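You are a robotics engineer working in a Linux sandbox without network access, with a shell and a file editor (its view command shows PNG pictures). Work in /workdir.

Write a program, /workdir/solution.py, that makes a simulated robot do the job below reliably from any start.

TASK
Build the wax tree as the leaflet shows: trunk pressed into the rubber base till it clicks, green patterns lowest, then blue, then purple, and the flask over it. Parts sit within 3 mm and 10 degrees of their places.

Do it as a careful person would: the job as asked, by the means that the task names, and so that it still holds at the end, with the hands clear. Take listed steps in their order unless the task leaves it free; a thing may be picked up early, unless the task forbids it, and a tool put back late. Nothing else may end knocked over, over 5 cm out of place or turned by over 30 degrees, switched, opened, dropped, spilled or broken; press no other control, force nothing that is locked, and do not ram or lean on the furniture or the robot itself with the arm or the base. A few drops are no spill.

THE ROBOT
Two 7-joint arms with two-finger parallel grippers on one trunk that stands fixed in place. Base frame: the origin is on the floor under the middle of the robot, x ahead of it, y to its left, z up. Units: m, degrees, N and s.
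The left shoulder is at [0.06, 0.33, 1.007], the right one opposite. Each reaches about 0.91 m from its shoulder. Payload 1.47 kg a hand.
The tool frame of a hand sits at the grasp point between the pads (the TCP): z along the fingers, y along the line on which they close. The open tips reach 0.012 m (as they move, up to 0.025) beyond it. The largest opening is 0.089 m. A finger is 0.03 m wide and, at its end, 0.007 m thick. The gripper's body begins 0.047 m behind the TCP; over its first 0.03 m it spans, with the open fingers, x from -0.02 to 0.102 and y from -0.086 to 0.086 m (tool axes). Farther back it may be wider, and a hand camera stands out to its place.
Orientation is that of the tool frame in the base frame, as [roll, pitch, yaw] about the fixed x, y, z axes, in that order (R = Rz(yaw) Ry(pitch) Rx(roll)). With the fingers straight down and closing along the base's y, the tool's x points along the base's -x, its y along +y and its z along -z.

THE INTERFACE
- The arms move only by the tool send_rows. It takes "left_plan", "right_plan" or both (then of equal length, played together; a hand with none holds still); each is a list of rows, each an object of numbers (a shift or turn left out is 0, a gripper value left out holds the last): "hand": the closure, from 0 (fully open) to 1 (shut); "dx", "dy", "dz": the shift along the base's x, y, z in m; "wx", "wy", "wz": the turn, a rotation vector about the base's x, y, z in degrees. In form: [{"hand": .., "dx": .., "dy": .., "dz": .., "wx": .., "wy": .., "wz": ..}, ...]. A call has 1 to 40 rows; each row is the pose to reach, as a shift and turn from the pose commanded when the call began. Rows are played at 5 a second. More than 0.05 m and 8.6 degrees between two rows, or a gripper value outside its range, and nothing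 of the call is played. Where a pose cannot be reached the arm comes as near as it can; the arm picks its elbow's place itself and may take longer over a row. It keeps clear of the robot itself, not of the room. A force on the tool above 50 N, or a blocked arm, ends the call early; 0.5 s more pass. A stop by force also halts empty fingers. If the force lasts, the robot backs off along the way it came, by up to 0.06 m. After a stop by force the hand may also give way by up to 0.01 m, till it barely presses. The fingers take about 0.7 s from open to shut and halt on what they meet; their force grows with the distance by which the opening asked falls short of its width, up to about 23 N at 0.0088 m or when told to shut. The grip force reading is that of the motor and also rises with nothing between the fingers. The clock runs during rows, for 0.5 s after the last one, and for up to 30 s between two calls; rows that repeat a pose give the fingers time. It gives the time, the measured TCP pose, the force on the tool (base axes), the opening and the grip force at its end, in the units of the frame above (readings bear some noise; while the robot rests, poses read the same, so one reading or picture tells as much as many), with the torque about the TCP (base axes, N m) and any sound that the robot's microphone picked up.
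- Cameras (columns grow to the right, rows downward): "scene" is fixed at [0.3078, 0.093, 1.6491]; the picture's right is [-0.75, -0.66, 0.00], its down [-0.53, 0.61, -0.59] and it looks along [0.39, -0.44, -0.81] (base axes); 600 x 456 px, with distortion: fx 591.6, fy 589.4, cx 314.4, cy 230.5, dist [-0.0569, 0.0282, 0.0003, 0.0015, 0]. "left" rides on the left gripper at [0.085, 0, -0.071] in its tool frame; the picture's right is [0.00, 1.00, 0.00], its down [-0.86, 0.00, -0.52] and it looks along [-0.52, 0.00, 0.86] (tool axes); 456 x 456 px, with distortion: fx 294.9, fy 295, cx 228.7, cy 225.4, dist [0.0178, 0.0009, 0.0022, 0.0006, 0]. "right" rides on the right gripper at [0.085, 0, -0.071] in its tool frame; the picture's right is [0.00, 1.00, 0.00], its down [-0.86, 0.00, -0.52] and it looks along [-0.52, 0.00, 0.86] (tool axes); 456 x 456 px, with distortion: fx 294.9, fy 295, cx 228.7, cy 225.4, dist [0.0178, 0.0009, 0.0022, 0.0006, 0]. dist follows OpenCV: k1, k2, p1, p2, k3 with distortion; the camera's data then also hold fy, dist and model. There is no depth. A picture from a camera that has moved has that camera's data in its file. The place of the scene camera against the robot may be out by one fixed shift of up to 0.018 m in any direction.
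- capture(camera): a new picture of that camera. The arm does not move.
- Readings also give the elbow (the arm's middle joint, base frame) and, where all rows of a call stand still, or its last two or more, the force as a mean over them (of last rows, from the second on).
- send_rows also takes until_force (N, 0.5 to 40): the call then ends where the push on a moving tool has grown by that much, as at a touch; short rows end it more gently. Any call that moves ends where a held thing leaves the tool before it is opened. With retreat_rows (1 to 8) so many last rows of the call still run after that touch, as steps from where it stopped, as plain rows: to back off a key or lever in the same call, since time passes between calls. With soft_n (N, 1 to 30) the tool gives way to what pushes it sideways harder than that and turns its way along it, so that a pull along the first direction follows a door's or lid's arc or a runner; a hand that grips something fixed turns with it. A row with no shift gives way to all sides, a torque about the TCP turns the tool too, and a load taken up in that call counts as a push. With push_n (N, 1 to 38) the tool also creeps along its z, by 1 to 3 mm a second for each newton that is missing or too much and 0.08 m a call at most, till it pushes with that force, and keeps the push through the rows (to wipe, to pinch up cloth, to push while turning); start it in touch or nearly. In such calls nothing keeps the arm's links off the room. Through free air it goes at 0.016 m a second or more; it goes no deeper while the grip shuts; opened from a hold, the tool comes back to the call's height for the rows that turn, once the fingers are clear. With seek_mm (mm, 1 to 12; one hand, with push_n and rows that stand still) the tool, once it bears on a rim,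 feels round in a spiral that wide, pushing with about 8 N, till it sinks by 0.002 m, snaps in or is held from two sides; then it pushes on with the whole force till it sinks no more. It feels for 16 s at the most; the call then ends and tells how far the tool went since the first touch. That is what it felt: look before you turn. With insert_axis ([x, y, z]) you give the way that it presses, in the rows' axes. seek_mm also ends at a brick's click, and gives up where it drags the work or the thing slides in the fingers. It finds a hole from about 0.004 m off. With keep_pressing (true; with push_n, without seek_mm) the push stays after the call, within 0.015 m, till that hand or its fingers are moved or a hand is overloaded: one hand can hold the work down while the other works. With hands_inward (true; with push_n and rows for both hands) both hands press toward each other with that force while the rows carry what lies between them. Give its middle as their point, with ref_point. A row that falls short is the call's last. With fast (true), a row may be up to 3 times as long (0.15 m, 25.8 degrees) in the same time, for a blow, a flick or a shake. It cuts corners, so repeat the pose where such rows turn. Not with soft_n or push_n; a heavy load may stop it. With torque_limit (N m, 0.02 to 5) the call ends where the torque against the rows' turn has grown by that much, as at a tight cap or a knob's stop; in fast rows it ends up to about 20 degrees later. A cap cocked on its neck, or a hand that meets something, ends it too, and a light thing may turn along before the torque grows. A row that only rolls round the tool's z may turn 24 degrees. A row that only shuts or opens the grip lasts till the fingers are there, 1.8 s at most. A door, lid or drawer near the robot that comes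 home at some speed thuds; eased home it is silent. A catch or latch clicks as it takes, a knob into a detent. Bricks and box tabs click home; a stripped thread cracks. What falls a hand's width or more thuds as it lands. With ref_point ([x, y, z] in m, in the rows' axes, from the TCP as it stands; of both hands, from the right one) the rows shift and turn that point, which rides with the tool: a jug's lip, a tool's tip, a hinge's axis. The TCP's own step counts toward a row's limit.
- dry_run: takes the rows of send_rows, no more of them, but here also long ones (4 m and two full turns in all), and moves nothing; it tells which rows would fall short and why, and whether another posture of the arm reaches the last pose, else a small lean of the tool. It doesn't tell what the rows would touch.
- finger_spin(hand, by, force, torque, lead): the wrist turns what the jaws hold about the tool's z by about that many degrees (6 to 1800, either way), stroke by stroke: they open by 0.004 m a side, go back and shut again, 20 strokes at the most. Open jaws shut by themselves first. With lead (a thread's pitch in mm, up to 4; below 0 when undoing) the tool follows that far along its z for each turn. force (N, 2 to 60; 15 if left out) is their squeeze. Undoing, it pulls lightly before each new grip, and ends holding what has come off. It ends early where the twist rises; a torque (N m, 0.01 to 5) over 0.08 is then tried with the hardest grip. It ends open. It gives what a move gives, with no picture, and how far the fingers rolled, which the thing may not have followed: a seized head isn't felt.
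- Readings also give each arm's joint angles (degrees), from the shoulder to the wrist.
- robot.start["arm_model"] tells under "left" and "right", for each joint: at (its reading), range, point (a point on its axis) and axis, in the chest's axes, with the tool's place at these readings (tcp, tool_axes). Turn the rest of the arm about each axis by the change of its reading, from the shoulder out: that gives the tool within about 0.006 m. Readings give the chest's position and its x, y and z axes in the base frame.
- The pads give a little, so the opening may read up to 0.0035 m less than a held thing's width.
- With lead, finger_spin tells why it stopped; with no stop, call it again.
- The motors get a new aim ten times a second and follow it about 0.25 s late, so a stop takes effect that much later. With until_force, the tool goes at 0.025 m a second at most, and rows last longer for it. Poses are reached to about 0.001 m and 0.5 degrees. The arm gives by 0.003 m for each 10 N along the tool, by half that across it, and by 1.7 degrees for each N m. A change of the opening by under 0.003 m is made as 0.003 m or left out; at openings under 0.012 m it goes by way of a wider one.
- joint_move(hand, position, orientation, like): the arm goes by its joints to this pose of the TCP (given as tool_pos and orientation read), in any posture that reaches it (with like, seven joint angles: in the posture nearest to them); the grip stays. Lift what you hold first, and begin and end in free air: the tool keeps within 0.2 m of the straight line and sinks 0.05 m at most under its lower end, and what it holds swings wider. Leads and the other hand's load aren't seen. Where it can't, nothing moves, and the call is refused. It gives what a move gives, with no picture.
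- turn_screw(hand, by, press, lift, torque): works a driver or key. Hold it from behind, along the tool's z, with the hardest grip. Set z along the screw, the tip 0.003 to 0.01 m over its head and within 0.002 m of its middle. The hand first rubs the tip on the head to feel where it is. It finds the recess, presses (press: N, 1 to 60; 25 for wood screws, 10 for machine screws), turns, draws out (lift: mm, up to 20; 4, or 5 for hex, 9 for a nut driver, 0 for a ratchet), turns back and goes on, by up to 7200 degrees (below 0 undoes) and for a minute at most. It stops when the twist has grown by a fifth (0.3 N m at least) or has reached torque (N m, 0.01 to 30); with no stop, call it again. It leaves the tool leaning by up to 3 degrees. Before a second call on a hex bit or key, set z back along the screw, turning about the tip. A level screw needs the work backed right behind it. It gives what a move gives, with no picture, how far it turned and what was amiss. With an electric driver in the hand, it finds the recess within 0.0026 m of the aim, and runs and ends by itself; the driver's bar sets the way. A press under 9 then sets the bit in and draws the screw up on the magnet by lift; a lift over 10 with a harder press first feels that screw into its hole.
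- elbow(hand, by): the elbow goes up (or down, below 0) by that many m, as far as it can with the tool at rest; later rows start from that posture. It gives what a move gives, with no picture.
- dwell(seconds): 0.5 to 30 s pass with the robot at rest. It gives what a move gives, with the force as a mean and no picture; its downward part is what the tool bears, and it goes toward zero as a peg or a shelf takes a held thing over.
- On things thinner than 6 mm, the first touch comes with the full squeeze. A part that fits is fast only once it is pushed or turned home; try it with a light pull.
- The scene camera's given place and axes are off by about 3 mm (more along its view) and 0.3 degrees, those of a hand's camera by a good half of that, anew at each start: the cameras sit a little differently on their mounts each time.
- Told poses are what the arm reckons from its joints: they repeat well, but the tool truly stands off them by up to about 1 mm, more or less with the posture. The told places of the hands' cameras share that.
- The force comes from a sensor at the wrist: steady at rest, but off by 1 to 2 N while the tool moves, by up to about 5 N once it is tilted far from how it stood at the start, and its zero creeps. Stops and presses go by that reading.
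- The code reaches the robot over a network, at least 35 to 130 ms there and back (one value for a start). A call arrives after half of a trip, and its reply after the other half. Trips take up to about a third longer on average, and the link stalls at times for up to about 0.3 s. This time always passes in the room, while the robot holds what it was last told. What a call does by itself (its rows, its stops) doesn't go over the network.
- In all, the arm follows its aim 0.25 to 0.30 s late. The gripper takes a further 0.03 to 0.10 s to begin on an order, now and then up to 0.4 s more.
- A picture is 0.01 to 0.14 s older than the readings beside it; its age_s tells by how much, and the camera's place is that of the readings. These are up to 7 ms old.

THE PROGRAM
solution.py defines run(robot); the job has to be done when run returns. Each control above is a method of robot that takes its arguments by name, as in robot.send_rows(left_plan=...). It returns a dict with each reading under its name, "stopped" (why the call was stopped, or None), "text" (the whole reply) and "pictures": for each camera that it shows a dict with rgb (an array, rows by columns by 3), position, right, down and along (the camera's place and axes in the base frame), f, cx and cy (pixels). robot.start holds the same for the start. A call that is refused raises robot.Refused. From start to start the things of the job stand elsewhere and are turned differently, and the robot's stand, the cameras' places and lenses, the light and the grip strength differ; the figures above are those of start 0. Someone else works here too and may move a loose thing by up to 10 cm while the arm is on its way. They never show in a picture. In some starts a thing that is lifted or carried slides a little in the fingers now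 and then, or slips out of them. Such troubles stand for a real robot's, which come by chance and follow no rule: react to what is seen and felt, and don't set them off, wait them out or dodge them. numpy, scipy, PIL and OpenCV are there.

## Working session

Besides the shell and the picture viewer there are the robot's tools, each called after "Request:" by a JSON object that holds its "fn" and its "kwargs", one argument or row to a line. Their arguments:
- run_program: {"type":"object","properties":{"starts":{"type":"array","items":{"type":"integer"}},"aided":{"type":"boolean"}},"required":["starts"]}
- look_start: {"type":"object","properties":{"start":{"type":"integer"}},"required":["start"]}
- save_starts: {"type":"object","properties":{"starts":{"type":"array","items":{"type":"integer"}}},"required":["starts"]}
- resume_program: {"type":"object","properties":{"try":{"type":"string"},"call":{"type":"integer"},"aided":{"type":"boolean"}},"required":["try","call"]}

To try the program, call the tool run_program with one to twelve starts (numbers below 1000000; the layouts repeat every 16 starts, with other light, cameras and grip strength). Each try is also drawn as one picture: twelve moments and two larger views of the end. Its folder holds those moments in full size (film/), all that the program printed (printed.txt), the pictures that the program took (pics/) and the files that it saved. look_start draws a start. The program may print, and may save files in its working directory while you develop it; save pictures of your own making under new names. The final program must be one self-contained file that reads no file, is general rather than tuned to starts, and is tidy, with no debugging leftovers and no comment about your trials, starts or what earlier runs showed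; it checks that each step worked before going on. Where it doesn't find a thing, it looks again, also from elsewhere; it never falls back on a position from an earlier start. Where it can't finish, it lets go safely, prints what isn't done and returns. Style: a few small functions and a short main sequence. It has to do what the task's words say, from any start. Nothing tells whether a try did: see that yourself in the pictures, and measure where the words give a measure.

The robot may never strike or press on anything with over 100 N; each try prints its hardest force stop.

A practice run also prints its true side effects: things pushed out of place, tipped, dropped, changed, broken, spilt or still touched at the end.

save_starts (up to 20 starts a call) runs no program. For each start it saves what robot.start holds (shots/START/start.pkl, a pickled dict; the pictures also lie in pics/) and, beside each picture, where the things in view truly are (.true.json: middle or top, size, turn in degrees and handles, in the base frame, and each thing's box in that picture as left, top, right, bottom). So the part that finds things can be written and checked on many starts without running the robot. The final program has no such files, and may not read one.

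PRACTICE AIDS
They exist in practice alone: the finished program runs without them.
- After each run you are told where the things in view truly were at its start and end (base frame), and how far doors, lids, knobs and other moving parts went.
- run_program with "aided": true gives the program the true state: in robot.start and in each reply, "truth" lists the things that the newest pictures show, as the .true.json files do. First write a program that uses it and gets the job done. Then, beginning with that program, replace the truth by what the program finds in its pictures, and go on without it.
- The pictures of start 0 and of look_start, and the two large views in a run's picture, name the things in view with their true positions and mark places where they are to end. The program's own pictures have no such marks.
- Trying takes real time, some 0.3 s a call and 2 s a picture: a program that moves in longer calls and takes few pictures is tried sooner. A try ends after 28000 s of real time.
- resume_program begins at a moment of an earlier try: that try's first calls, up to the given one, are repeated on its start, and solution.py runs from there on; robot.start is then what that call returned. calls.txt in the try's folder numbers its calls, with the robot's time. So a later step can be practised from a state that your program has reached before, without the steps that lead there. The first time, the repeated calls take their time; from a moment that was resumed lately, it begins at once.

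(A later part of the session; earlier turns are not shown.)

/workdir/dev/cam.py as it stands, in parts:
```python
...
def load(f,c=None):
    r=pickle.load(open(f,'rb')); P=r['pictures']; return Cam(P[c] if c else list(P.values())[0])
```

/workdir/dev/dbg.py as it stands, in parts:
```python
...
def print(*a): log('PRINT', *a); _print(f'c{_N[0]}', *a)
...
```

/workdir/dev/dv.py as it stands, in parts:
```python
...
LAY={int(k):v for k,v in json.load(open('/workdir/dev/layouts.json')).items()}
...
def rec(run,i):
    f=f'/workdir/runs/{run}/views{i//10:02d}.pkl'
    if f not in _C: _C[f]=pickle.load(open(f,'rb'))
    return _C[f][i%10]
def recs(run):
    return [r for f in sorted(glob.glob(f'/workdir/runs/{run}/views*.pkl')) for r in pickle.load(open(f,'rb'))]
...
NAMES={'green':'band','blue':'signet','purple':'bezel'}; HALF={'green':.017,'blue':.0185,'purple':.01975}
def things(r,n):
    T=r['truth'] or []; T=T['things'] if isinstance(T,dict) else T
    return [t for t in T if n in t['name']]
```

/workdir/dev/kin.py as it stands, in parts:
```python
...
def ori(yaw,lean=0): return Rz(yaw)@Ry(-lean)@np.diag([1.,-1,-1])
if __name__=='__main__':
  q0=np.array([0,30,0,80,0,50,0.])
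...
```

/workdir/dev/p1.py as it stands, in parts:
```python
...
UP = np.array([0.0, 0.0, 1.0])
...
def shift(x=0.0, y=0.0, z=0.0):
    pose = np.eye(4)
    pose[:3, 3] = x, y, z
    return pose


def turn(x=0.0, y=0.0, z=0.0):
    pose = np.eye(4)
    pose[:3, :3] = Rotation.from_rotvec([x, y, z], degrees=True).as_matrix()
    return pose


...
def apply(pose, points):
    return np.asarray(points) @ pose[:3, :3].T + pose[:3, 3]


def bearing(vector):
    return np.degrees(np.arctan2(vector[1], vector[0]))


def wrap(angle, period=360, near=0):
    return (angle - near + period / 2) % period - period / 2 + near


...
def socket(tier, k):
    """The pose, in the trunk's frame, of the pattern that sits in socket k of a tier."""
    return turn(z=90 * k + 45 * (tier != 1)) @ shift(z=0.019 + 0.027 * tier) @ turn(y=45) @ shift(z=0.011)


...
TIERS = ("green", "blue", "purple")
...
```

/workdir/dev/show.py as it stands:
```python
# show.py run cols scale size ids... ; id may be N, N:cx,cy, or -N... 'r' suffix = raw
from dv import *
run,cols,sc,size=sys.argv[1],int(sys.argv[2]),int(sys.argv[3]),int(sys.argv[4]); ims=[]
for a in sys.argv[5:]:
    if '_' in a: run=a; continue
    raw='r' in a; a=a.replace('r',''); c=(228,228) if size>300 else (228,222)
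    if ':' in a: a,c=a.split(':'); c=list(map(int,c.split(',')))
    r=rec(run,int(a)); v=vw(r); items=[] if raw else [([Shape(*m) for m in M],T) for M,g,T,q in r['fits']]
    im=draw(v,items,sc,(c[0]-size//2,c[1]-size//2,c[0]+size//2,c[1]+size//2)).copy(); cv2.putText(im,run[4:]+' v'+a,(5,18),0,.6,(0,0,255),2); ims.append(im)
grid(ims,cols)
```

View /workdir/runs/011_start2/film.png

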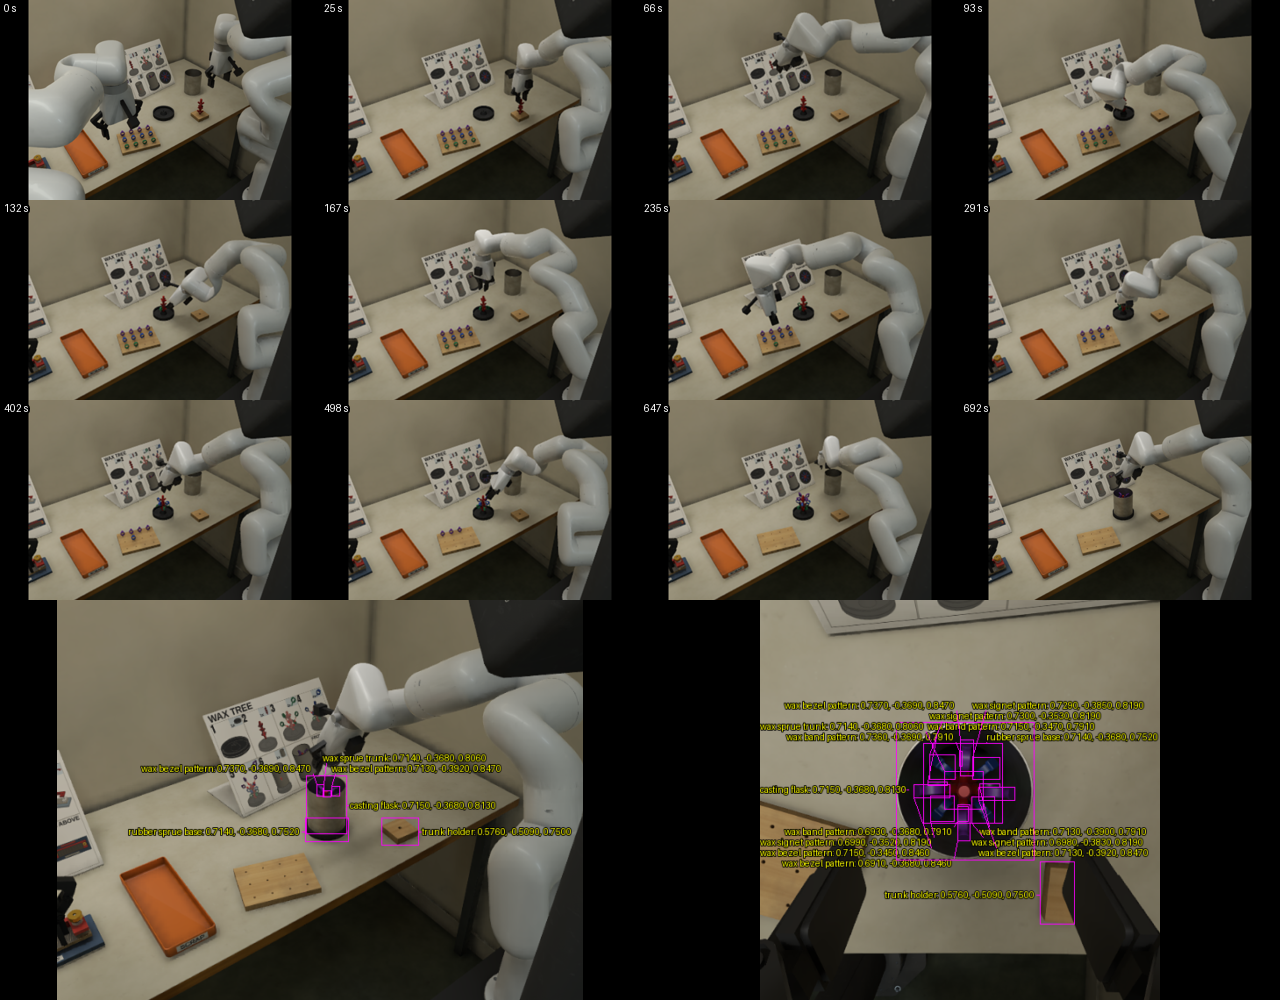

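```bash
cd /workdir/runs; for s in 8 5 13 14 11; do echo "== $s"; grep -E "PUSH flask" 011_start$s/log.txt | cut -c1-170; done; grep -A12 "^c418 " 011_start8/log.txt | cut -c1-210 | grep -v '!'
```

```text
== 8
c422 PUSH flask nudge [0. 0.] felt [-0.2  0.2  6.8] farther 0.000 hand [-2.5  1.6  0.6  0.7  1.3 -0. ]
c426 PUSH flask nudge [0. 0.] felt [ 0.9 -1.  27.3] farther -0.013 hand [-2.4  1.1  2.7  0.7  1.2  0. ]
c430 PUSH flask nudge [0. 1.] felt [ 0.4 -0.5 30.3] farther -0.000 hand [-2.7  1.7  0.5  0.7  1.3  0. ]
c434 PUSH flask nudge [ 0. -1.] felt [ 0.2 -2.4 29.8] farther 0.013 hand [-2.7  2.  -1.5  0.6  1.3  0. ]
c438 PUSH flask nudge [1. 0.] felt [ 2.7 -1.2 24.4] farther 0.026 hand [-3.9  2.3 -5.6  0.6  1.3  0. ]
c443 PUSH flask nudge [-1.  0.] felt [ 1.9 -0.  17.2] farther 0.039 hand [-4.6  2.8 -9.1  0.7  1.3 -0. ]
c448 PUSH flask nudge [1. 1.] felt [ 2.1 -0.1  5.3] farther 0.052 hand [ -5.3   3.3 -12.8   0.8   1.2  -0. ]
== 5
c430 PUSH flask nudge [0. 0.] felt [-0.7  0.1 13.9] farther 0.000 hand [-3.1  1.2  0.   0.5  1.4  0. ]
c435 PUSH flask nudge [0. 0.] felt [ 0.6 -0.1  6.5] farther 0.002 hand [-3.2  1.1 -0.4  0.5  1.4  0. ]
c440 PUSH flask nudge [0. 1.] felt [ 1.2  0.6 19.8] farther -0.011 hand [-2.5  0.7  2.5  0.5  1.4 -0. ]
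c445 PUSH flask nudge [ 0. -1.] felt [ 0.6 -0.5  5. ] farther 0.002 hand [-3.3  1.  -0.4  0.4  1.5  0. ]
== 13
c424 PUSH flask nudge [0. 0.] felt [ 0.2 -0.6 14.7] farther 0.000 hand [ 1.   0.3  0.   0.1 -0.4  0. ]
c429 PUSH flask nudge [0. 0.] felt [-0.  -0.6 13.8] farther 0.005 hand [ 1.2  0.3 -1.1  0.1 -0.4  0. ]
c434 PUSH flask nudge [0. 1.] felt [ 0.3  1.1 14.7] farther 0.006 hand [ 1.3  0.4 -1.4  0.1 -0.4 -0. ]
c439 PUSH flask nudge [ 0. -1.] felt [-0.4 -1.6  2.5] farther 0.012 hand [ 1.5  0.6 -2.6  0.1 -0.4 -0. ]
== 14
c406 PUSH flask nudge [0. 0.] felt [ 0.2 -0.2  6.3] farther 0.000 hand [-3.4  2.   0.1  0.9  1.5  0. ]
c411 PUSH flask nudge [0. 0.] felt [ 1.   0.2 19. ] farther -0.013 hand [-2.7  1.5  3.1  0.8  1.5 -0. ]
c416 PUSH flask nudge [0. 1.] felt [0.6 0.5 6. ] farther 0.000 hand [-3.4  2.   0.2  0.9  1.6  0. ]
== 11
c437 PUSH flask nudge [0. 0.] felt [ 1.  -0.1 16.5] farther 0.000 hand [-2.4  2.3  0.3  1.   1.1  0. ]
c442 PUSH flask nudge [0. 0.] felt [-0.1 -0.   3.8] farther 0.013 hand [-3.   2.8 -2.6  1.   1.2 -0. ]
c418   mv [ 745.2 -385.9  997. ] yaw -53   err [ 0.33  0.04  0.31 -0.04  0.18 -0.03] f [-0.5  0.3 -4.6] w 0.0085 [ 24  30 -26  86 -28  47  72]
c419 fit v66 steel+steel q 0.77 at [ 708.3 -417.   875.9] yaw 55.9 tilt 1.3 d [-2.51  1.57  0.64  0.66  1.26 -0.  ]
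c419 fit v66 red+black q 0.57 at [ 711.1 -415.7  750.2] yaw -143.3 tilt 0.3 d [ 0.38  0.61 -1.04 -0.02  0.28  0.26]
c420   mv [ 745.1 -387.4  991.6] yaw -54   err [ 0.21 -0.22 -0.85 -0.25 -0.29  0.13] f [-0.1  0.3 -4.8] w 0.0085 [ 23  29 -26  88 -27  45  73]
c421   mv [ 745.5 -387.1  885.6] yaw -54 {'until_force': 5}  err [ 0.31  0.43  0.13 -0.25 -0.29  0.13] f [-0.1  0.2 -4.9] w 0.0085 [ 24  37 -27  94 -30  33  81]
c422   mv [ 745.5 -387.   862.6] yaw -54 {'until_force': 5} HALT err [ 0.05 -0.32  0.05 -0.33  0.   -0.03] f [ 0.2  0.5 -1.9] w 0.0085 [ 24  39 -28  94 -30  32  82]
c422 PUSH flask nudge [0. 0.] felt [-0.2  0.2  6.8] farther 0.000 hand [-2.5  1.6  0.6  0.7  1.3 -0. ]
c423   mv [ 745.  -387.4  996.6] yaw -54   err [ 0.32 -0.01  0.53 -0.19 -0.2   0.05] f [ 0.   0.  -4.8] w 0.0085 [ 24  29 -26  88 -27  45  72]
c424 fit v67 steel+steel q 0.84 at [ 710.2 -416.6  873.1] yaw 56.0 tilt 0.3 d [-2.92  1.56 -0.27  0.75  1.24 -0.  ]
c424 fit v67 red+black q 0.54 at [ 708.2 -417.4  743.1] yaw -143.8 tilt 0.5 d [ 3.34 -0.39 -7.09  0.4  -0.25 -0.47]
c425   mv [ 742.6 -386.3  982. ] yaw -54   err [-0.02  0.21  0.47  0.23  0.09 -0.14] f [-0.3  0.3 -4.8] w 0.0085 [ 25  29 -27  90 -29  43  75]
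```

```bash
cd /workdir/runs; grep -E "^c(36[5-9]|37[0-2]) " 011_start0/log.txt | cut -c1-200;  grep -E "^c(17[89]|18[0-4]) " 011_start10/log.txt | cut -c1-200; grep -E "^ *(368|369|370)[^0-9]" 011_start0/calls.txt | cut -c1-250; grep -E "^ *(181|182|183)[^0-9]" 011_start10/calls.txt | cut -c1-250
```

```text
c365   mv [ 739.7 -224.6  792.2] yaw 124 {'until_force': 6}  err [-0.25  0.04 -0.13  0.05 -0.2  -0.3 ] f [-1.  -0.3  1.3] w 0.024 [  1  53  16  69 -27  58 -99]
c367   mv [ 739.7 -224.6  808.2] yaw 124   err [ 0.04  0.29  0.43  0.13 -0.2   0.19] f [-1.1 -0.5  0.9] w 0.0097 [  1  52  17  68 -26  59 -99]
c368   mv [ 739.7 -224.6  925.9] yaw 124   err [ 0.51  0.46 -0.42  0.13 -0.2   0.19] f [-1.  -0.1  1. ] w 0.0097 [   2   46   18   59  -24   74 -103]
c369   ! send_rows stopped in row 5 (right hand): the held thing left the tool; the commanded pose is now the thud
c369   mv [ 710.6 -282.6  925.9] yaw 13  HALT err [-0.  0.  0. -0. -0. -0.] f [-1.3 -0.6  0.5] w 0.0 [  5  50  12  52 -19  82 -76]
c369   mv [ 681.5 -340.5  925.9] yaw -97  HALT err [-0.  0.  0. -0. -0. -0.] f [-1.3 -0.6  0.5] w 0.0 [  5  50  12  52 -19  82 -76]
c370   mv [ 706.2 -290.4  906.6] yaw -3   err [ 0.2   0.04 -0.11  0.03 -0.1   0.17] f [-0.7 -1.   0.1] w 0.0 [ 2 53  2 46  0 91  6]
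c371   mv [ 681.5 -340.5  887.4] yaw -97   err [-0.03 -0.49 -0.57  0.05 -0.3  -0.21] f [-2.2 -0.6  2. ] w 0.0 [ 29  46 -28  74 -15  74 109]
c371   mv [ 681.5 -340.5  887.4] yaw -97   err [-0.03 -0.49 -0.57  0.05 -0.3  -0.21] f [-2.2 -0.6  2. ] w 0.0 [ 29  46 -28  74 -15  74 109]
c372 fit v57 purple q 0.00 at [ 678. -372.  855.] yaw 82.9 tilt 44.7 d [-0.  0.  0.  0. -0.  0.]
c372 PRINT the purple pattern slipped
c178   mv [ 658.8 -245.8  790.7] yaw 74 {'until_force': 6}  err [ 0.34  0.32  0.47  0.06 -0.    0.32] f [-0.3  0.4  0.3] w 0.0243 [ -1  42  16  87 -23  59 -50]
c180   mv [ 658.8 -245.8  806.7] yaw 74   err [ 0.37 -0.02  0.05 -0.03 -0.   -0.17] f [ 0.1  0.3 -0.2] w 0.0104 [ -1  41  16  87 -22  60 -50]
c181   mv [ 658.8 -245.8  924.9] yaw 74   err [ 0.01  0.16 -0.51 -0.05  0.   -0.27] f [-0.1 -0.1  0.1] w 0.0104 [ -1  33  18  79 -19  75 -54]
c182   ! send_rows stopped in row 4 (right hand): the held thing left the tool; the commanded pose is now the thud
c182   mv [ 637.2 -384.4  924.9] yaw -31  HALT err [-0. -0.  0. -0. -0.  0.] f [0.  0.3 0. ] w 0.0 [ -5  22  14  97 -14  57 -34]
c183   mv [ 637.2 -384.4  858.9] yaw -31   err [-0.2   0.43  0.07 -0.03 -0.16  0.1 ] f [0.1 0.3 0.3] w 0.0 [ 18  18 -25 126 -51  10  76]
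c184 fit v28 blue q 0.00 at [ 663.6 -400.6  826.3] yaw 149.0 tilt 45.1 d [ 0.  0.  0.  0.  0. -0.]
c184 PRINT the blue pattern slipped
368 607.0 s send_rows
369 608.4 s send_rows
370 611.6 s send_rows
181 294.9 s send_rows
182 296.3 s send_rows
183 299.4 s send_rows
```

```bash
cd /workdir/dev; cat > c11.py <<'E'
from dv import *
for run in sorted(glob.glob('/workdir/runs/'+sys.argv[1]+'_start*')):
    run=run.split('/')[-1]; last={}; out=[]
    for r in recs(run):
        for t in things(r,''):
            n=t['name']
            if 'pattern' in n: continue
            c=np.array(t.get('centre') or t.get('middle') or t.get('top'))
            if n in last and norm((c-last[n][0])[:2])>.012 and not ('trunk' in n and 'holder' not in n) and not('flask' in n and c[2]>.81): out.append(f"{n.split()[-1]} c{last[n][1]}-{r['call']} {((c-last[n][0])*1000).round()}")
            last[n]=(c,r['call'])
    print(run,out)
print(things(rec(run,3),'')[0])
E
python c11.py 011; python - <<'E'
import json,numpy as np
L=json.load(open('/workdir/dev/layouts.json'))
for k,v in L.items():
    g=np.array([t['centre'][:2] for t in v if 'band' in t['name']]); p=np.array([t['centre'][:2] for t in v if 'bezel' in t['name']])
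    d=p.mean(0)-g.mean(0)
    print(k,'green',g.mean(0).round(3),len(g),len(p),'dir %.0f'%np.degrees(np.arctan2(d[1],d[0])),*[ (t['name'].split()[-1],np.round(t['centre'][:2],2).tolist()) for t in v if any(n in t['name'] for n in ('base','holder','flask'))])
E
```

```text
011_start0 []
011_start10 []
011_start11 []
011_start12 []
011_start13 ['base c72-83 [-31.   2.   0.]']
011_start14 []
011_start2 []
011_start3 []
011_start5 []
011_start6 []
011_start8 ['base c72-83 [-18.   4.   0.]']
011_start9 []
{'name': 'rubber sprue base', 'centre': [0.667, -0.411, 0.752], 'size': [0.116, 0.116, 0.025], 'yaw': -91.0, 'tilt': 0, 'foot_top_z': [0.74, 0.765]}
0 green [ 0.627 -0.22 ] 4 4 dir 33 ('base', [0.67, -0.4]) ('flask', [0.84, -0.59]) ('holder', [0.64, -0.61])
1 green [ 0.596 -0.198] 4 4 dir -9 ('base', [0.7, -0.38]) ('flask', [0.8, -0.51]) ('holder', [0.61, -0.59])
2 green [ 0.569 -0.129] 4 4 dir -17 ('base', [0.71, -0.37]) ('flask', [0.79, -0.65]) ('holder', [0.58, -0.51])
3 green [ 0.584 -0.176] 4 4 dir 3 ('base', [0.66, -0.38]) ('flask', [0.75, -0.59]) ('holder', [0.58, -0.51])
4 green [ 0.587 -0.134] 4 4 dir -12 ('base', [0.69, -0.37]) ('flask', [0.68, -0.67]) ('holder', [0.6, -0.55])
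5 green [ 0.642 -0.179] 4 4 dir 34 ('base', [0.69, -0.42]) ('flask', [0.73, -0.64]) ('holder', [0.56, -0.48])
6 green [ 0.653 -0.146] 4 4 dir -8 ('base', [0.66, -0.36]) ('flask', [0.77, -0.66])
7 green [ 0.602 -0.109] 4 4 dir -21 ('base', [0.68, -0.4]) ('flask', [0.78, -0.6])
8 green [ 0.633 -0.181] 4 4 dir -22 ('base', [0.73, -0.41]) ('flask', [0.74, -0.62]) ('holder', [0.6, -0.47])
9 green [ 0.656 -0.121] 4 4 dir -9 ('base', [0.67, -0.41]) ('flask', [0.73, -0.68])
10 green [ 0.632 -0.173] 4 4 dir -16 ('base', [0.68, -0.42]) ('flask', [0.78, -0.65])
11 green [ 0.632 -0.093] 4 4 dir -18 ('base', [0.7, -0.4]) ('flask', [0.8, -0.59])
12 green [ 0.568 -0.2  ] 4 4 dir 11 ('base', [0.67, -0.41]) ('flask', [0.84, -0.64])
13 green [ 0.627 -0.165] 4 4 dir 6 ('base', [0.74, -0.36]) ('flask', [0.84, -0.52]) ('holder', [0.58, -0.48])
14 green [ 0.644 -0.139] 4 4 dir -35 ('base', [0.67, -0.4]) ('flask', [0.8, -0.66])
15 green [ 0.642 -0.123] 4 4 dir -4 ('base', [0.7, -0.37]) ('flask', [0.77, -0.64])
```

```bash
cd /workdir/runs; for s in 0 3 11; do echo "== $s"; grep -E "PUSH (green|blue|purple)" 011_start$s/log.txt | sed 's/PUSH //; s/  */ /g' | cut -c1-130; done
```

```text
== 0
c62 green nudge [0. 0.] felt [-0. -0.1 -0.1] farther 0.000 hand [-0.9 0. 0.1 0.4 0.3 -0.1]
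c99 green nudge [0. 0.] felt [-0. -0.3 8. ] farther 0.000 hand [-0. 0.1 0. 0.1 -2.3 -0. ]
c104 green nudge [0. 0.] felt [-0.2 -0.1 10.5] farther -0.014 hand [-1.5 -0.3 1.4 0.5 -1.6 -0.2]
c109 green nudge [0. 1.] felt [-0.2 0.5 0.9] farther -0.004 hand [-0.4 -0. 0.4 0.2 -2.1 -0.1]
c133 green nudge [0. 0.] felt [ 0. 0.4 -0.1] farther 0.000 hand [-0.1 -0.4 0.2 -0.2 0.6 0. ]
c171 green nudge [0. 0.] felt [-0. 0.2 1. ] farther 0.000 hand [-0. 0.2 -0. 0.1 -3.6 0.1]
c199 blue nudge [0. 0.] felt [-1.1 -0. -1.3] farther 0.000 hand [-0.8 0.3 0.3 0.6 1.1 -0.1]
c236 blue nudge [0. 0.] felt [-0.5 0.3 11.8] farther 0.000 hand [-3.3 0. -0.4 0.2 -3.3 0.4]
c241 blue nudge [0. 0.] felt [-0.3 0.2 1.2] farther 0.022 hand [-1.7 -0.1 -2.6 -0.1 -2.5 0. ]
c278 blue nudge [0. 0.] felt [0.2 0.2 0.8] farther 0.000 hand [-0.7 0.6 0.2 0.7 1. -0. ]
c301 blue nudge [0. 0.] felt [ 0.1 -0.2 15.9] farther 0.000 hand [ 1.4 -0.1 -0.1 0. -9.9 0. ]
c306 blue nudge [0. 0.] felt [-1.1 0. 10.5] farther 0.026 hand [ 3.8 -0.1 -2.6 0. -9.7 -0.1]
c311 blue nudge [0. 1.] felt [-1. 0.6 3. ] farther 0.034 hand [ 4.5 -0.1 -3.5 0.3 -9.5 0.2]
c338 purple nudge [0. 0.] felt [0.5 0.2 1.2] farther 0.000 hand [-1.1 0.1 0.2 0.1 0.9 0. ]
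c395 purple nudge [0. 0.] felt [-0.1 0.1 0.5] farther 0.000 hand [ 1.5 -0.4 0.2 -0.7 -3. 0.2]
c419 purple nudge [0. 0.] felt [-0. 0.3 1.2] farther 0.000 hand [-0.7 -0.1 0.2 -0.1 1.1 0. ]
== 3
c60 green nudge [0. 0.] felt [-0.6 -0.2 -3. ] farther 0.000 hand [-0.6 -0.3 -0. -0.1 0.5 -0.1]
c97 green nudge [0. 0.] felt [-0. -0.3 8.6] farther 0.000 hand [ 0.1 0. -0. -0. 0.4 -0.3]
c102 green nudge [0. 0.] felt [-0.3 0.3 -1.5] farther -0.009 hand [-0.6 0.2 0.8 -0. 0.1 -0.2]
c126 green nudge [0. 0.] felt [-0.4 0.1 -2.5] farther 0.000 hand [-0.4 -0.3 0.2 -0. 1.4 0.1]
c166 green nudge [0. 0.] felt [ 0.1 -0.3 -0.3] farther 0.000 hand [-0.8 -0.3 -0.1 0. -0.3 -0.1]
c193 blue nudge [0. 0.] felt [-0.8 -0.2 9.5] farther 0.000 hand [-0.5 0.1 0.3 0.7 2.4 -0.2]
c198 blue nudge [0. 0.] felt [-0.2 0.1 -1.9] farther 0.000 hand [-0.4 0.1 0.3 0.4 2.4 -0.2]
c235 blue nudge [0. 0.] felt [-0.5 0.4 9.6] farther 0.000 hand [-2.5 -0.2 -0.4 -0.4 -2. 0.3]
c240 blue nudge [0. 0.] felt [-0.4 -0.2 10. ] farther 0.001 hand [-2.6 -0.3 -0.4 -0.3 -1.7 0.3]
c245 blue nudge [0. 1.] felt [-0.3 0.7 2.4] farther 0.005 hand [-2.1 -0.3 -0.9 -0.5 -2. 0.2]
c269 blue nudge [0. 0.] felt [-0.3 -0.2 -0.8] farther 0.000 hand [ 0.7 -1.5 0.5 -2.1 -0.6 -0. ]
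c307 blue nudge [0. 0.] felt [-0.2 0. -2. ] farther 0.000 hand [ 0.9 -1.9 0.3 -3. -0.1 -0.5]
c334 purple nudge [0. 0.] felt [-0. 0.3 0. ] farther 0.000 hand [ 0. -0.5 0.2 -0.7 0.5 -0.1]
c371 purple nudge [0. 0.] felt [ 0.2 -0.4 0.3] farther 0.000 hand [-1. -0.4 0.2 -1.3 0.8 -0. ]
c395 purple nudge [0. 0.] felt [ 0.2 -0.2 -0.1] farther 0.000 hand [-0.7 -0.3 0.2 -0.5 2.2 -0. ]
c419 purple nudge [0. 0.] felt [ 0.6 -0. 0.8] farther 0.000 hand [-1. -0.3 0.3 -0.2 1.6 0.1]
== 11
c62 green nudge [0. 0.] felt [-0. -0.1 -0.6] farther 0.000 hand [-0.1 -0.2 0.2 0.2 0.4 -0. ]
c99 green nudge [0. 0.] felt [ 0. 0.3 -1.5] farther 0.000 hand [ 0.2 0.4 0.1 0.3 -0.3 -0.1]
c123 green nudge [0. 0.] felt [-0.1 0.5 -0.5] farther 0.000 hand [-0.7 0.1 0.1 0.2 1.3 -0. ]
c160 green nudge [0. 0.] felt [-0.5 -0.3 9.5] farther 0.000 hand [-0.2 0.2 0.1 -0.5 -0.1 0. ]
c165 green nudge [0. 0.] felt [-0.6 -0.5 -2.3] farther -0.000 hand [-0.5 0.2 0.1 0.2 0.6 -0.1]
c192 blue nudge [0. 0.] felt [ 0.2 -0.4 0.3] farther 0.000 hand [-0.9 0.2 0.3 0.5 1. -0.2]
c228 blue nudge [0. 0.] felt [ 0.5 0.1 -0.3] farther 0.000 hand [-1. -0.1 0.3 -0.1 1.2 -0.1]
c252 blue nudge [0. 0.] felt [-0.4 -0.1 2.6] farther 0.000 hand [ 1.7 0. 0. 0.2 -3.8 0.1]
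c289 blue nudge [0. 0.] felt [-0.5 0.2 10.3] farther 0.000 hand [-2.3 -0. -0.3 0. -2.7 0.2]
c294 blue nudge [0. 0.] felt [-0.2 0.3 13.2] farther 0.008 hand [-1.8 -0. -1.1 -0.1 -2.3 0.1]
c299 blue nudge [0. 1.] felt [ 0. 1.1 -0. ] farther 0.036 hand [ 2.1 -0.1 -4. -0.2 -5.1 0.2]
c326 purple nudge [0. 0.] felt [0.5 0.1 1. ] farther 0.000 hand [-1.1 -0.3 0.3 -0.5 2. -0.1]
c363 purple nudge [0. 0.] felt [-0.1 -0.2 0.9] farther 0.000 hand [-0.2 -0. 0.2 -0.2 1.3 0. ]
c387 purple nudge [0. 0.] felt [0.6 0.1 0.7] farther 0.000 hand [-1.6 -0.2 0.3 -0.4 2. -0. ]
c412 purple nudge [0. 0.] felt [0.7 0.3 0.8] farther 0.000 hand [-1. 0.1 0.3 0.5 1.4 0.1]
```

```bash
cd /workdir/dev; python - <<'E'
from dv import *
names=set()
for run in sorted(glob.glob('/workdir/runs/011_start*')):
    run=run.split('/')[-1]; s=int(run.split('start')[1]); out=[]
    R=recs(run)
    first={t['name']:np.array(t['centre']) for t in LAY[s%16]}
    for r in R[:6]+R[-8:-2]:
        for t in things(r,''):
            names.add(t['name'])
            if t['name'].startswith('wax') or t['name'] not in first: continue
            d=np.array(t['centre'])-first[t['name']]
            if norm(d)>.004 and not ('base' in t['name'] and r['call']>60) and not ('flask' in t['name'] and d[2]>.003): out.append((t['name'],r['call'],(d*1000).round().tolist()))
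    print(run,out[:3])
print(names)
for run,c in (('011_start0','bezel'),('011_start10','signet')):
    R=recs(run)
    for i,r in enumerate(R):
        T=[t for t in things(r,c) if t['tilt']>15 and t['centre'][2]<.79]
        if T: print(run,i,r['call'],T[0] if i in(len(R)-1,len(R)-2) else '')
E
```

```text
011_start0 []
011_start10 []
011_start11 []
011_start12 []
011_start13 []
011_start14 []
011_start2 []
011_start3 []
011_start5 []
011_start6 []
011_start8 []
011_start9 []
{'wax bezel pattern', 'wax sprue trunk', 'wax signet pattern', 'rubber sprue base', 'wax tree leaflet', 'pattern block', 'casting flask', 'trunk holder', 'wax band pattern'}
011_start0 57 372 
011_start0 58 376 
011_start0 59 379 
011_start0 60 383 
011_start0 61 392 
011_start0 62 401 
011_start0 63 404 
011_start0 64 408 
011_start0 65 416 
011_start0 66 425 
011_start0 67 428 
011_start0 68 430 
011_start0 69 432 
011_start0 70 436 
011_start0 71 440 
011_start0 72 443 
011_start0 73 445 
011_start0 74 447 
011_start0 75 449 {'name': 'wax bezel pattern', 'centre': [0.714, -0.212, 0.76], 'size': [0.021, 0.01, 0.04], 'yaw': -131.0, 'tilt': 88, 'foot_top_z': [0.754, 0.766]}
011_start0 76 453 {'name': 'wax bezel pattern', 'centre': [0.714, -0.212, 0.76], 'size': [0.021, 0.01, 0.04], 'yaw': -131.0, 'tilt': 88, 'foot_top_z': [0.754, 0.766]}
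011_start10 28 184 
011_start10 29 188 
011_start10 30 191 
011_start10 31 195 
011_start10 32 203 
011_start10 33 212 
011_start10 34 216 
011_start10 35 227 
011_start10 36 231 
011_start10 37 239 
011_start10 38 248 
011_start10 39 251 
011_start10 40 255 
011_start10 41 263 
011_start10 42 272 
011_start10 43 276 
011_start10 44 288 
011_start10 45 292 
011_start10 46 296 
011_start10 47 299 {'name': 'wax signet pattern', 'centre': [0.667, -0.224, 0.774], 'size': [0.021, 0.01, 0.037], 'yaw': 82.0, 'tilt': 180, 'foot_top_z': [0.756, 0.793]}
011_start10 48 303 {'name': 'wax signet pattern', 'centre': [0.667, -0.224, 0.774], 'size': [0.021, 0.01, 0.037], 'yaw': 82.0, 'tilt': 180, 'foot_top_z': [0.756, 0.793]}
```

```bash
cd /workdir/dev; python show.py 011_start0 3 1 456 58r 59r 76r 011_start10 29r 31r 48r
```

```text
(no output)
```

View /workdir/v/m.png

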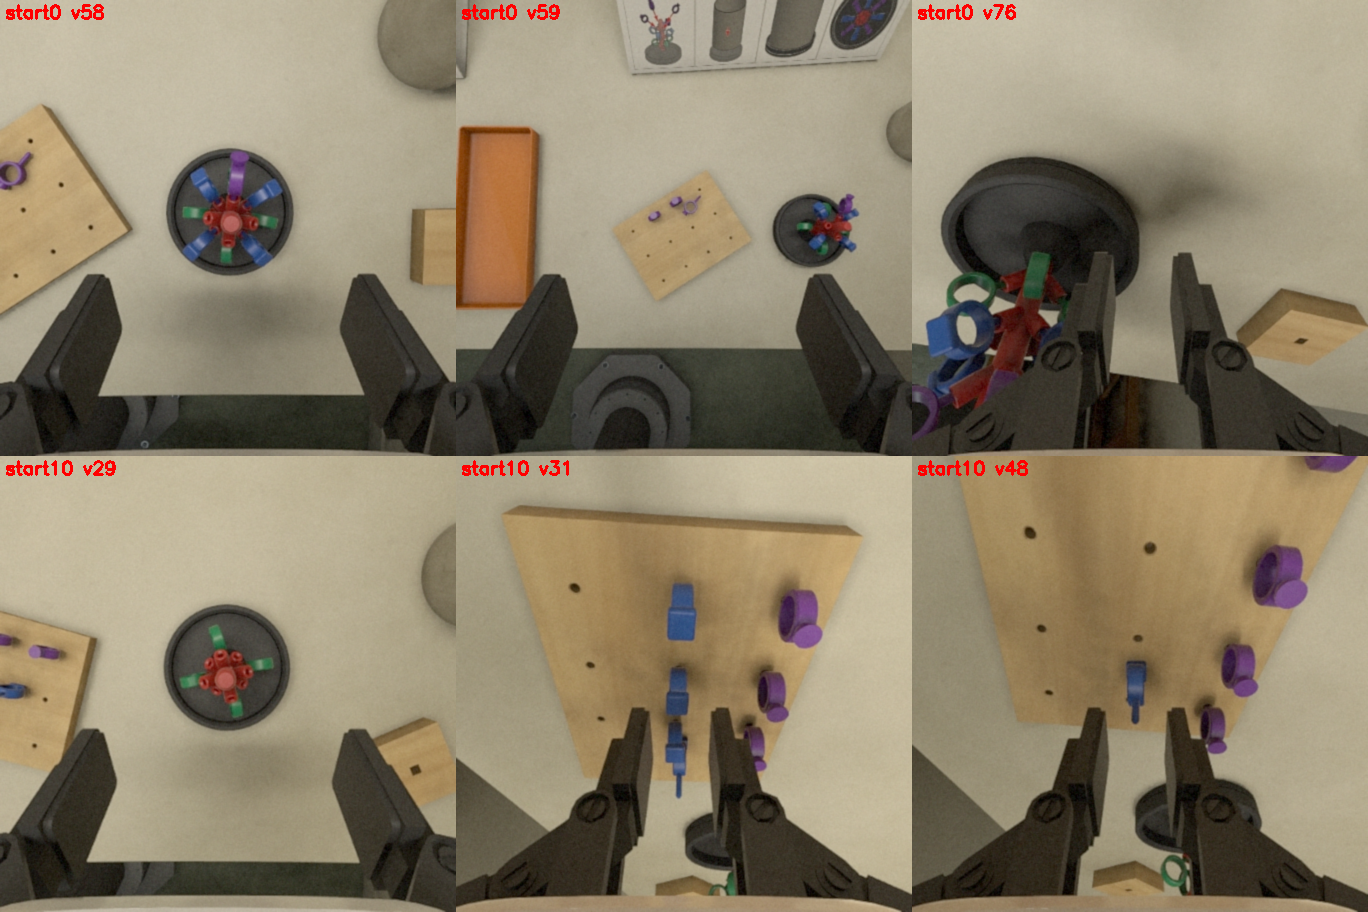

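```bash
cd /workdir/dev; cat > c12.py <<'E'
from dv import *
def errs(r):
    tr=things(r,'sprue trunk')
    if not tr: return {}
    tr=tr[0]; T=shift(*tr['centre'][:2],tr['foot_top_z'][0])@turn(z=tr['yaw']); o={}
    for tier,c in enumerate(TIERS):
        for t in things(r,NAMES[c]):
            if norm(np.subtract(t['centre'],tr['centre'])[:2])>.04: continue
            best=min(((norm(apply(T@turn(z=a)@socket(tier,k),UP*HALF[c])-t['centre']),a,k) for k in range(4) for a in(0,45)))
            S=T@turn(z=best[1])@socket(tier,best[2])
            o[tier,best[2]]=(round(best[0]*1000,1),int(round(wrap(t['yaw']-bearing(S[:,0]),180))),t['tilt'])
    return o
if __name__=='__main__':
  for run in sorted(glob.glob('/workdir/runs/'+sys.argv[1]+'_start*')):
    run=run.split('/')[-1]; R=recs(run); o=errs(R[-1]); print(run[4:],' '.join('%g/%d/%d'%o[k] for k in sorted(o)))
  R=recs(sys.argv[1]+'_start2'); H={}
  for r in R:
    for k,v in errs(r).items():
        if v[0]<4: H.setdefault(k,[]).append('%d/%d'%v[1:])
  for k in sorted(H): print(k,' '.join(H[k][:24:2]))
E
python c12.py 011; python show.py 011_start8 3 1 456 65 66 67 011_start13 65 66 69; python - <<'E'
import pickle
s=pickle.load(open('/workdir/shots/0/start.pkl','rb'))
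m=s['arm_model']['right']; print([j['range'] for j in (m['joints'] if 'joints' in m else m)])
E
```

```text
start0 1.3/-12/51 2.6/11/51 2.3/-1/51 1.3/11/51 1.5/12/52 2/26/50 2.6/11/51 2.2/11/51 1.6/3/51 2.6/11/51 1.7/15/50
start10 1.9/11/50 2.2/10/50 2.3/-12/50 1.4/-12/50 1.1/5/50 1.9/-12/50 1.1/8/50
start11 2.5/-12/51 1.3/-6/51 1.7/11/51 2.3/-7/51 2/11/50 1.2/11/50 1.2/11/50 2/11/50 2.5/11/50 1.6/11/50 1.4/2/50 1.7/-11/50
start12 2.4/-11/51 1.4/11/51 2/12/51 2.4/11/51 1.9/-11/50 1.9/11/50 1.3/11/50 2.2/11/50 1.6/11/50 1.5/-1/50 1.6/-11/50 1.6/-11/50
start13 1.2/-11/51 2.5/12/51 1.2/-11/51 1.6/12/51 1.2/12/50 2.1/12/50 1.8/12/50 1.2/12/50 1.5/-11/50 2.3/-1/50 1.5/12/50 1.7/-11/50
start14 2.4/12/51 1.5/-11/51 1.4/-9/51 2.4/4/51 1.9/11/50 1.6/5/50 1.3/10/50 2.2/12/50 2/11/47 1.5/4/50 1.6/9/49 2.6/12/50
start2 2.2/-11/51 2.2/7/51 1.3/2/51 1.4/-12/51 1.1/-12/50 1.9/-11/50 1.1/11/50 1.1/11/50 2.3/-3/50 1.3/-4/50 1.5/11/50 1.7/11/50
start3 1.3/6/51 1.5/12/51 2.3/-11/51 2.4/9/51 1.9/12/50 1.2/12/50 1.6/12/50 2.1/-11/50 1.9/-11/50 1.4/-1/50 1.5/-11/50 1.9/-11/50
start5 1.4/-5/51 2.5/11/51 1.4/-12/51 1.4/-9/51 1.4/-12/50 1.4/-7/50 1.4/-12/50 0.6/11/50 1.9/-12/50 1.9/-12/50 1.6/11/50 1.6/11/50
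start6 1.2/-12/51 1.2/-12/51 2.2/-4/51 1.6/-8/51 0.5/6/50 1.2/-7/50 2.1/11/50 1.8/9/50 0.9/9/48 1.9/11/50 2.4/11/50 1.6/0/50
start8 1.4/-12/51 1.4/-12/51 1.6/11/51 1.6/11/51 1.4/-11/50 1.5/11/50 2/11/50 1.4/-11/50 1.9/-11/50 1.9/-11/50 1.6/11/50 1.6/11/50
start9 1.6/1/51 2.4/-12/51 2.7/-12/51 1.4/11/51 0.6/11/50 1.5/-49/50 2/11/50 1.4/-9/50 1.6/11/50 1.5/-1/50 1.6/11/50 1.6/11/50
(0, 0) -3/50 -3/50 -11/50 -11/50 -11/50 -12/51 -11/50 -12/51 -12/51 -11/51 -12/50 -12/50
(0, 1) 0/50 0/50 0/50 11/50 11/50 9/50 9/50 0/51 -12/51 -12/51 -12/51 -12/51
(0, 2) 5/50 5/50 5/50 5/50 9/48 7/50 7/50 11/50 11/50 12/50 12/50 11/50
(0, 3) 0/50 0/50 0/50 -1/49 -1/49 -11/50 -11/50 -11/50 -11/50 -11/50 -12/51 -12/51
(1, 0) 4/50 4/50 4/50 10/50 11/50 -11/50 -11/50 -10/49 -10/49 -11/50 -11/50 -11/50
(1, 1) 2/50 -6/50 -6/50 -12/50 -12/50 -11/50 -12/50 -13/50 -13/50 -13/50 -12/48 -11/50
(1, 2) 0/50 0/50 10/50 11/50 11/50 11/50 11/50 10/50 11/50 11/50 11/50 11/50
(1, 3) 0/50 -4/50 -4/50 10/50 10/50 11/50 11/50 11/50 11/50 11/50 8/50 8/50
(2, 0) -1/50 -1/50 -1/50 -3/50
(2, 1) -2/50 -2/50 -2/50 -12/50 -12/50 -10/50 -10/50 -6/49 -6/49 -3/50
(2, 2) -1/50 -1/50 10/49 10/49 11/50 11/50 11/50 11/50
(2, 3) 0/50 0/50 6/50 6/50 6/50 11/50Traceback (most recent call last):
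  File "<stdin>", line 3, in <module>
TypeError: string indices must be integers, not 'str'
```

View /workdir/v/m.png

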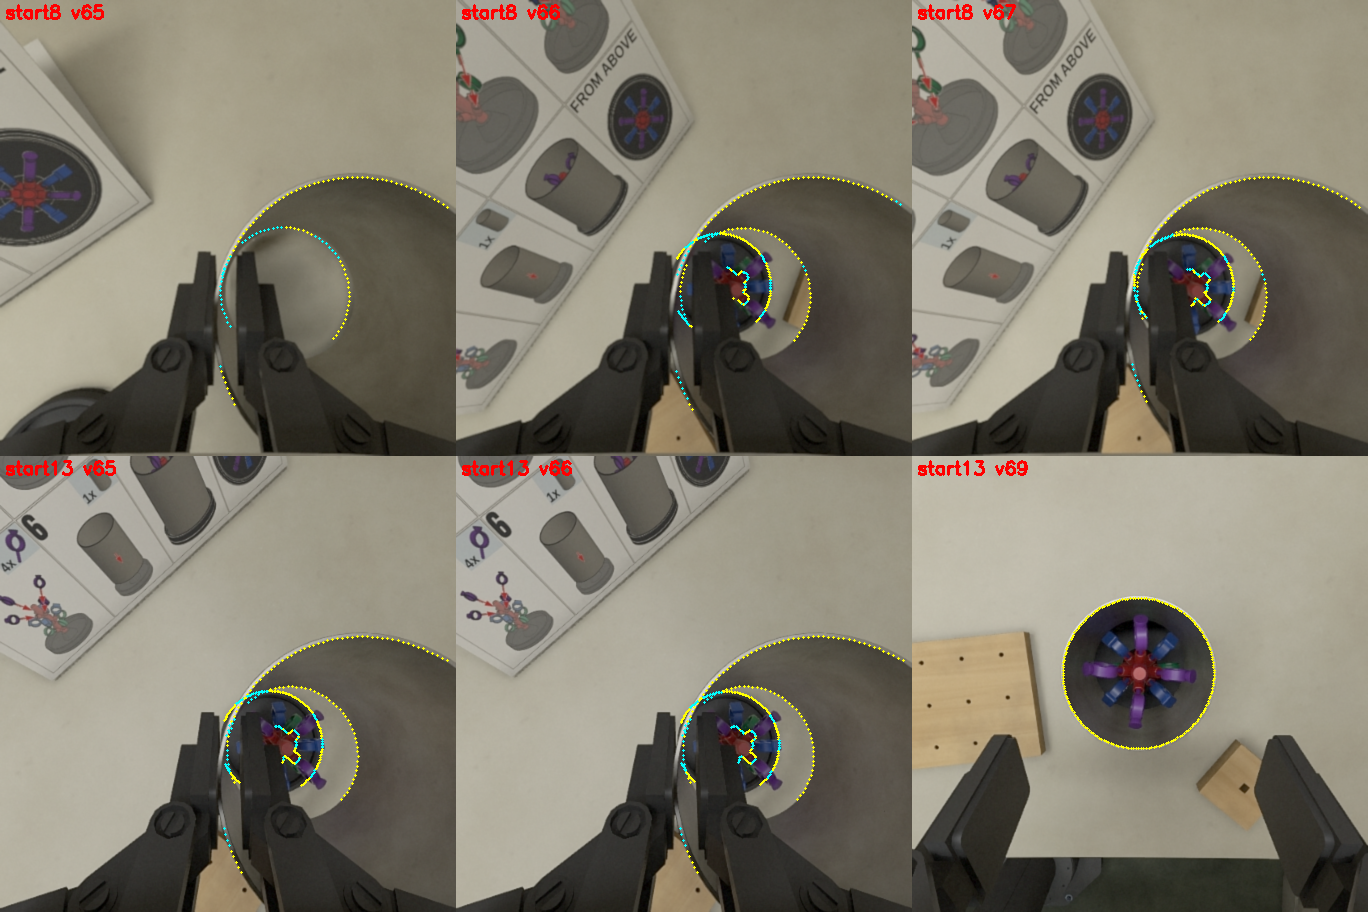

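```bash
cd /workdir/dev; cat > c13.py <<'E'
from c12 import *
for run in sorted(glob.glob('/workdir/runs/'+sys.argv[1]+'_start*')):
    run=run.split('/')[-1]; R=recs(run); last={}
    for i,r in enumerate(R):
        for k,v in errs(r).items():
            if v[0]<5:
                if abs(v[1])>14 and (k not in last or abs(last[k][0][1]-v[1])>5): print(run,k,last.get(k),'->',v,'v',i,'c',r['call'])
                last[k]=(v,i,r['call'])
E
python c13.py 011; python - <<'E'
import pickle
s=pickle.load(open('/workdir/shots/0/start.pkl','rb'))
m=s['arm_model']['right']; print(m['range'])
E
cat kin.py
```

```text
011_start0 (1, 1) ((np.float64(1.2), -14, 48), 75, 449) -> (np.float64(2.0), 26, 50) v 76 c 453
011_start0 (2, 3) ((np.float64(1.6), -2, 50), 75, 449) -> (np.float64(1.7), 15, 50) v 76 c 453
011_start10 (0, 0) None -> (np.float64(2.1), 15, 49) v 19 c 128
011_start11 (1, 1) ((np.float64(2.0), 6, 50), 43, 286) -> (np.float64(2.0), 15, 50) v 44 c 291
011_start11 (0, 3) ((np.float64(1.9), -7, 50), 45, 296) -> (np.float64(1.7), -20, 50) v 46 c 305
011_start12 (2, 3) ((np.float64(1.5), -2, 50), 58, 375) -> (np.float64(1.5), -17, 48) v 59 c 384
011_start8 (2, 3) ((np.float64(1.5), 0, 50), 56, 368) -> (np.float64(1.5), 19, 49) v 57 c 377
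011_start9 (1, 3) ((np.float64(1.2), -11, 50), 42, 282) -> (np.float64(1.8), -22, 49) v 43 c 291
011_start9 (1, 1) ((np.float64(1.2), 2, 50), 47, 309) -> (np.float64(1.2), -47, 50) v 48 c 318
[[-175.0, 175.0], [-116.0, 118.0], [-175.0, 175.0], [-3.0, 181.0], [-175.0, 175.0], [-95.0, 178.0], [-175.0, 175.0]]
from cam import *
S=pickle.load(open('../shots/0/start.pkl','rb'))
def fk(q,side='right',allp=False):
    m=S['arm_model'][side]; R=np.eye(3); t=np.zeros(3); P=[]
    for a,p,q0,qq in zip(m['axis'],m['point'],m['at'],q):
        a=np.array(a); p=np.array(p); P.append(R@p+t+[0,0,1.007]); Q=Rot.from_rotvec(a/np.linalg.norm(a)*np.radians(qq-q0)).as_matrix()
        t=t+R@(p-Q@p); R=R@Q
    o=(R@np.array(m['tcp'])+t+[0,0,1.007],R@np.array(m['tool_axes']).T)
    return o+(P,) if allp else o
def ik(p,R,q0,side='right'):
    rg=np.array(S['arm_model'][side]['range'])
    def f(q):
        a,B=fk(q,side); return np.r_[(a-p)*1000,Rot.from_matrix(B@R.T).as_rotvec(degrees=True)*3,(q-q0)*0.002,q[2]*0.01]
    s=least_squares(f,q0,bounds=(rg[:,0],rg[:,1])); return s.x,np.linalg.norm(s.fun[:6])
def Rz(d): return Rot.from_euler('z',d,degrees=True).as_matrix()
def Ry(d): return Rot.from_euler('y',d,degrees=True).as_matrix()
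def ori(yaw,lean=0): return Rz(yaw)@Ry(-lean)@np.diag([1.,-1,-1])
if __name__=='__main__':
  q0=np.array([0,30,0,80,0,50,0.])
  print(ik([.6,-.35,1.0],ori(0,20),q0))
  for b in [(.665,-.41),(.744,-.357),(.727,-.411)]:
    for lean in [45,25]:
      print(b,lean)
      for yaw in [-135,-115,-90,-45,0,45,70,90]:
        R=ori(yaw,lean); p=np.r_[b,.85]-Rz(yaw)@[.04,0,0]; q,e=ik(p,R,q0); print('  ',yaw,q.round(0),round(e,1))
```

```bash
cd /workdir/runs; grep -E "^c(30[6-9]|31[0-8]) " 011_start9/log.txt | sed 's/  */ /g' | grep -v '!' | cut -c1-170; cd ../dev; python show.py 011_start9 3 2 228 47r:228,260 48r 66r
```

```text
c306 mv [ 742.7 -159.2 924.7] yaw 82 err [-0.52 -0.59 -0.28 0. -0. 0.12] f [ 0.5 0.6 -0.6] w 0.0096 [ 10 65 19 25 -17 92 -64]
c307 mv [ 644.4 -471.4 924.7] yaw 59 err [-0.13 -0.38 -0.67 0.2 -0. -0.04] f [ 0.3 0.6 -0.4] w 0.0096 [ -58 31 37 100 34 55 -104]
c308 mv [ 644.4 -471.4 883.5] yaw 59 err [-0.42 -0.85 0.71 0.27 -0. -0.11] f [ 0.3 0.6 -0.3] w 0.0096 [ -57 34 36 101 34 51 -107]
c309 fit v47 purple q 0.83 at [ 661.5 -441.9 853.8] yaw -120.7 tilt 46.9 d [-0.87 0.19 0.17 0.4 1.81 0.16]
c309 fit v47 red+black q 0.70 at [ 677.1 -418. 752.3] yaw 105.2 tilt 0.1 d [0.34 0.34 0.45 0.08 0.05 1.51]
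c310 mv [ 648.3 -468.6 880.9] yaw 60 err [-0.55 -0.52 0.24 -0.14 -0.01 -0.24] f [ 0.3 0.5 -0.4] w 0.0096 [ -55 35 35 99 31 52 -105]
c311 mv [ 651.8 -462.4 873.9] yaw 60 {'until_force': 3} err [-0.7 -0.36 -0.01 -0.14 -0.01 -0.24] f [ 0.5 0.3 -0.4] w 0.0096 [ -54 36 35 99 31 51 -105]
c312 mv [ 658.4 -450.8 860.4] yaw 60 {'until_force': 3} HALT err [-0.5 -0.18 0.02 0.21 -0. 0.12] f [ 0. -0.2 -0.3] w 0.0096 [ -53 37 35 99 30 50 -105]
c312 PUSH purple nudge [0. 0.] felt [ 0.5 -0.3 0.6] farther 0.000 hand [-0.9 0.2 0.2 0.4 1.8 0.2]
c314 mv [ 646.8 -471.5 885.6] yaw 60 err [-0.03 -0.11 -0.09 0.18 -0. 0.05] f [ 0.3 0.5 -0.3] w 0.016 [ -55 35 35 98 30 53 -105]
c315 mv [ 646.8 -471.5 925. ] yaw 60 err [ 0.31 -0.12 -0.12 0.18 -0. 0.05] f [ 0.6 0.6 -0.5] w 0.016 [ -56 32 35 97 31 57 -102]
c316 mv [ 647.1 -418. 927.3] yaw 0 err [-0.3 -0.16 -0.2 0.1 0.2 -0. ] f [-0.2 1.2 -0.5] w 0.016 [-24 12 15 119 3 24 -12]
c318 fit v48 red+black q 0.79 at [ 677.6 -418.1 751.7] yaw 104.9 tilt 0.2 d [-0.3 -0.44 -0.62 -0.07 0.21 -0.34]
```

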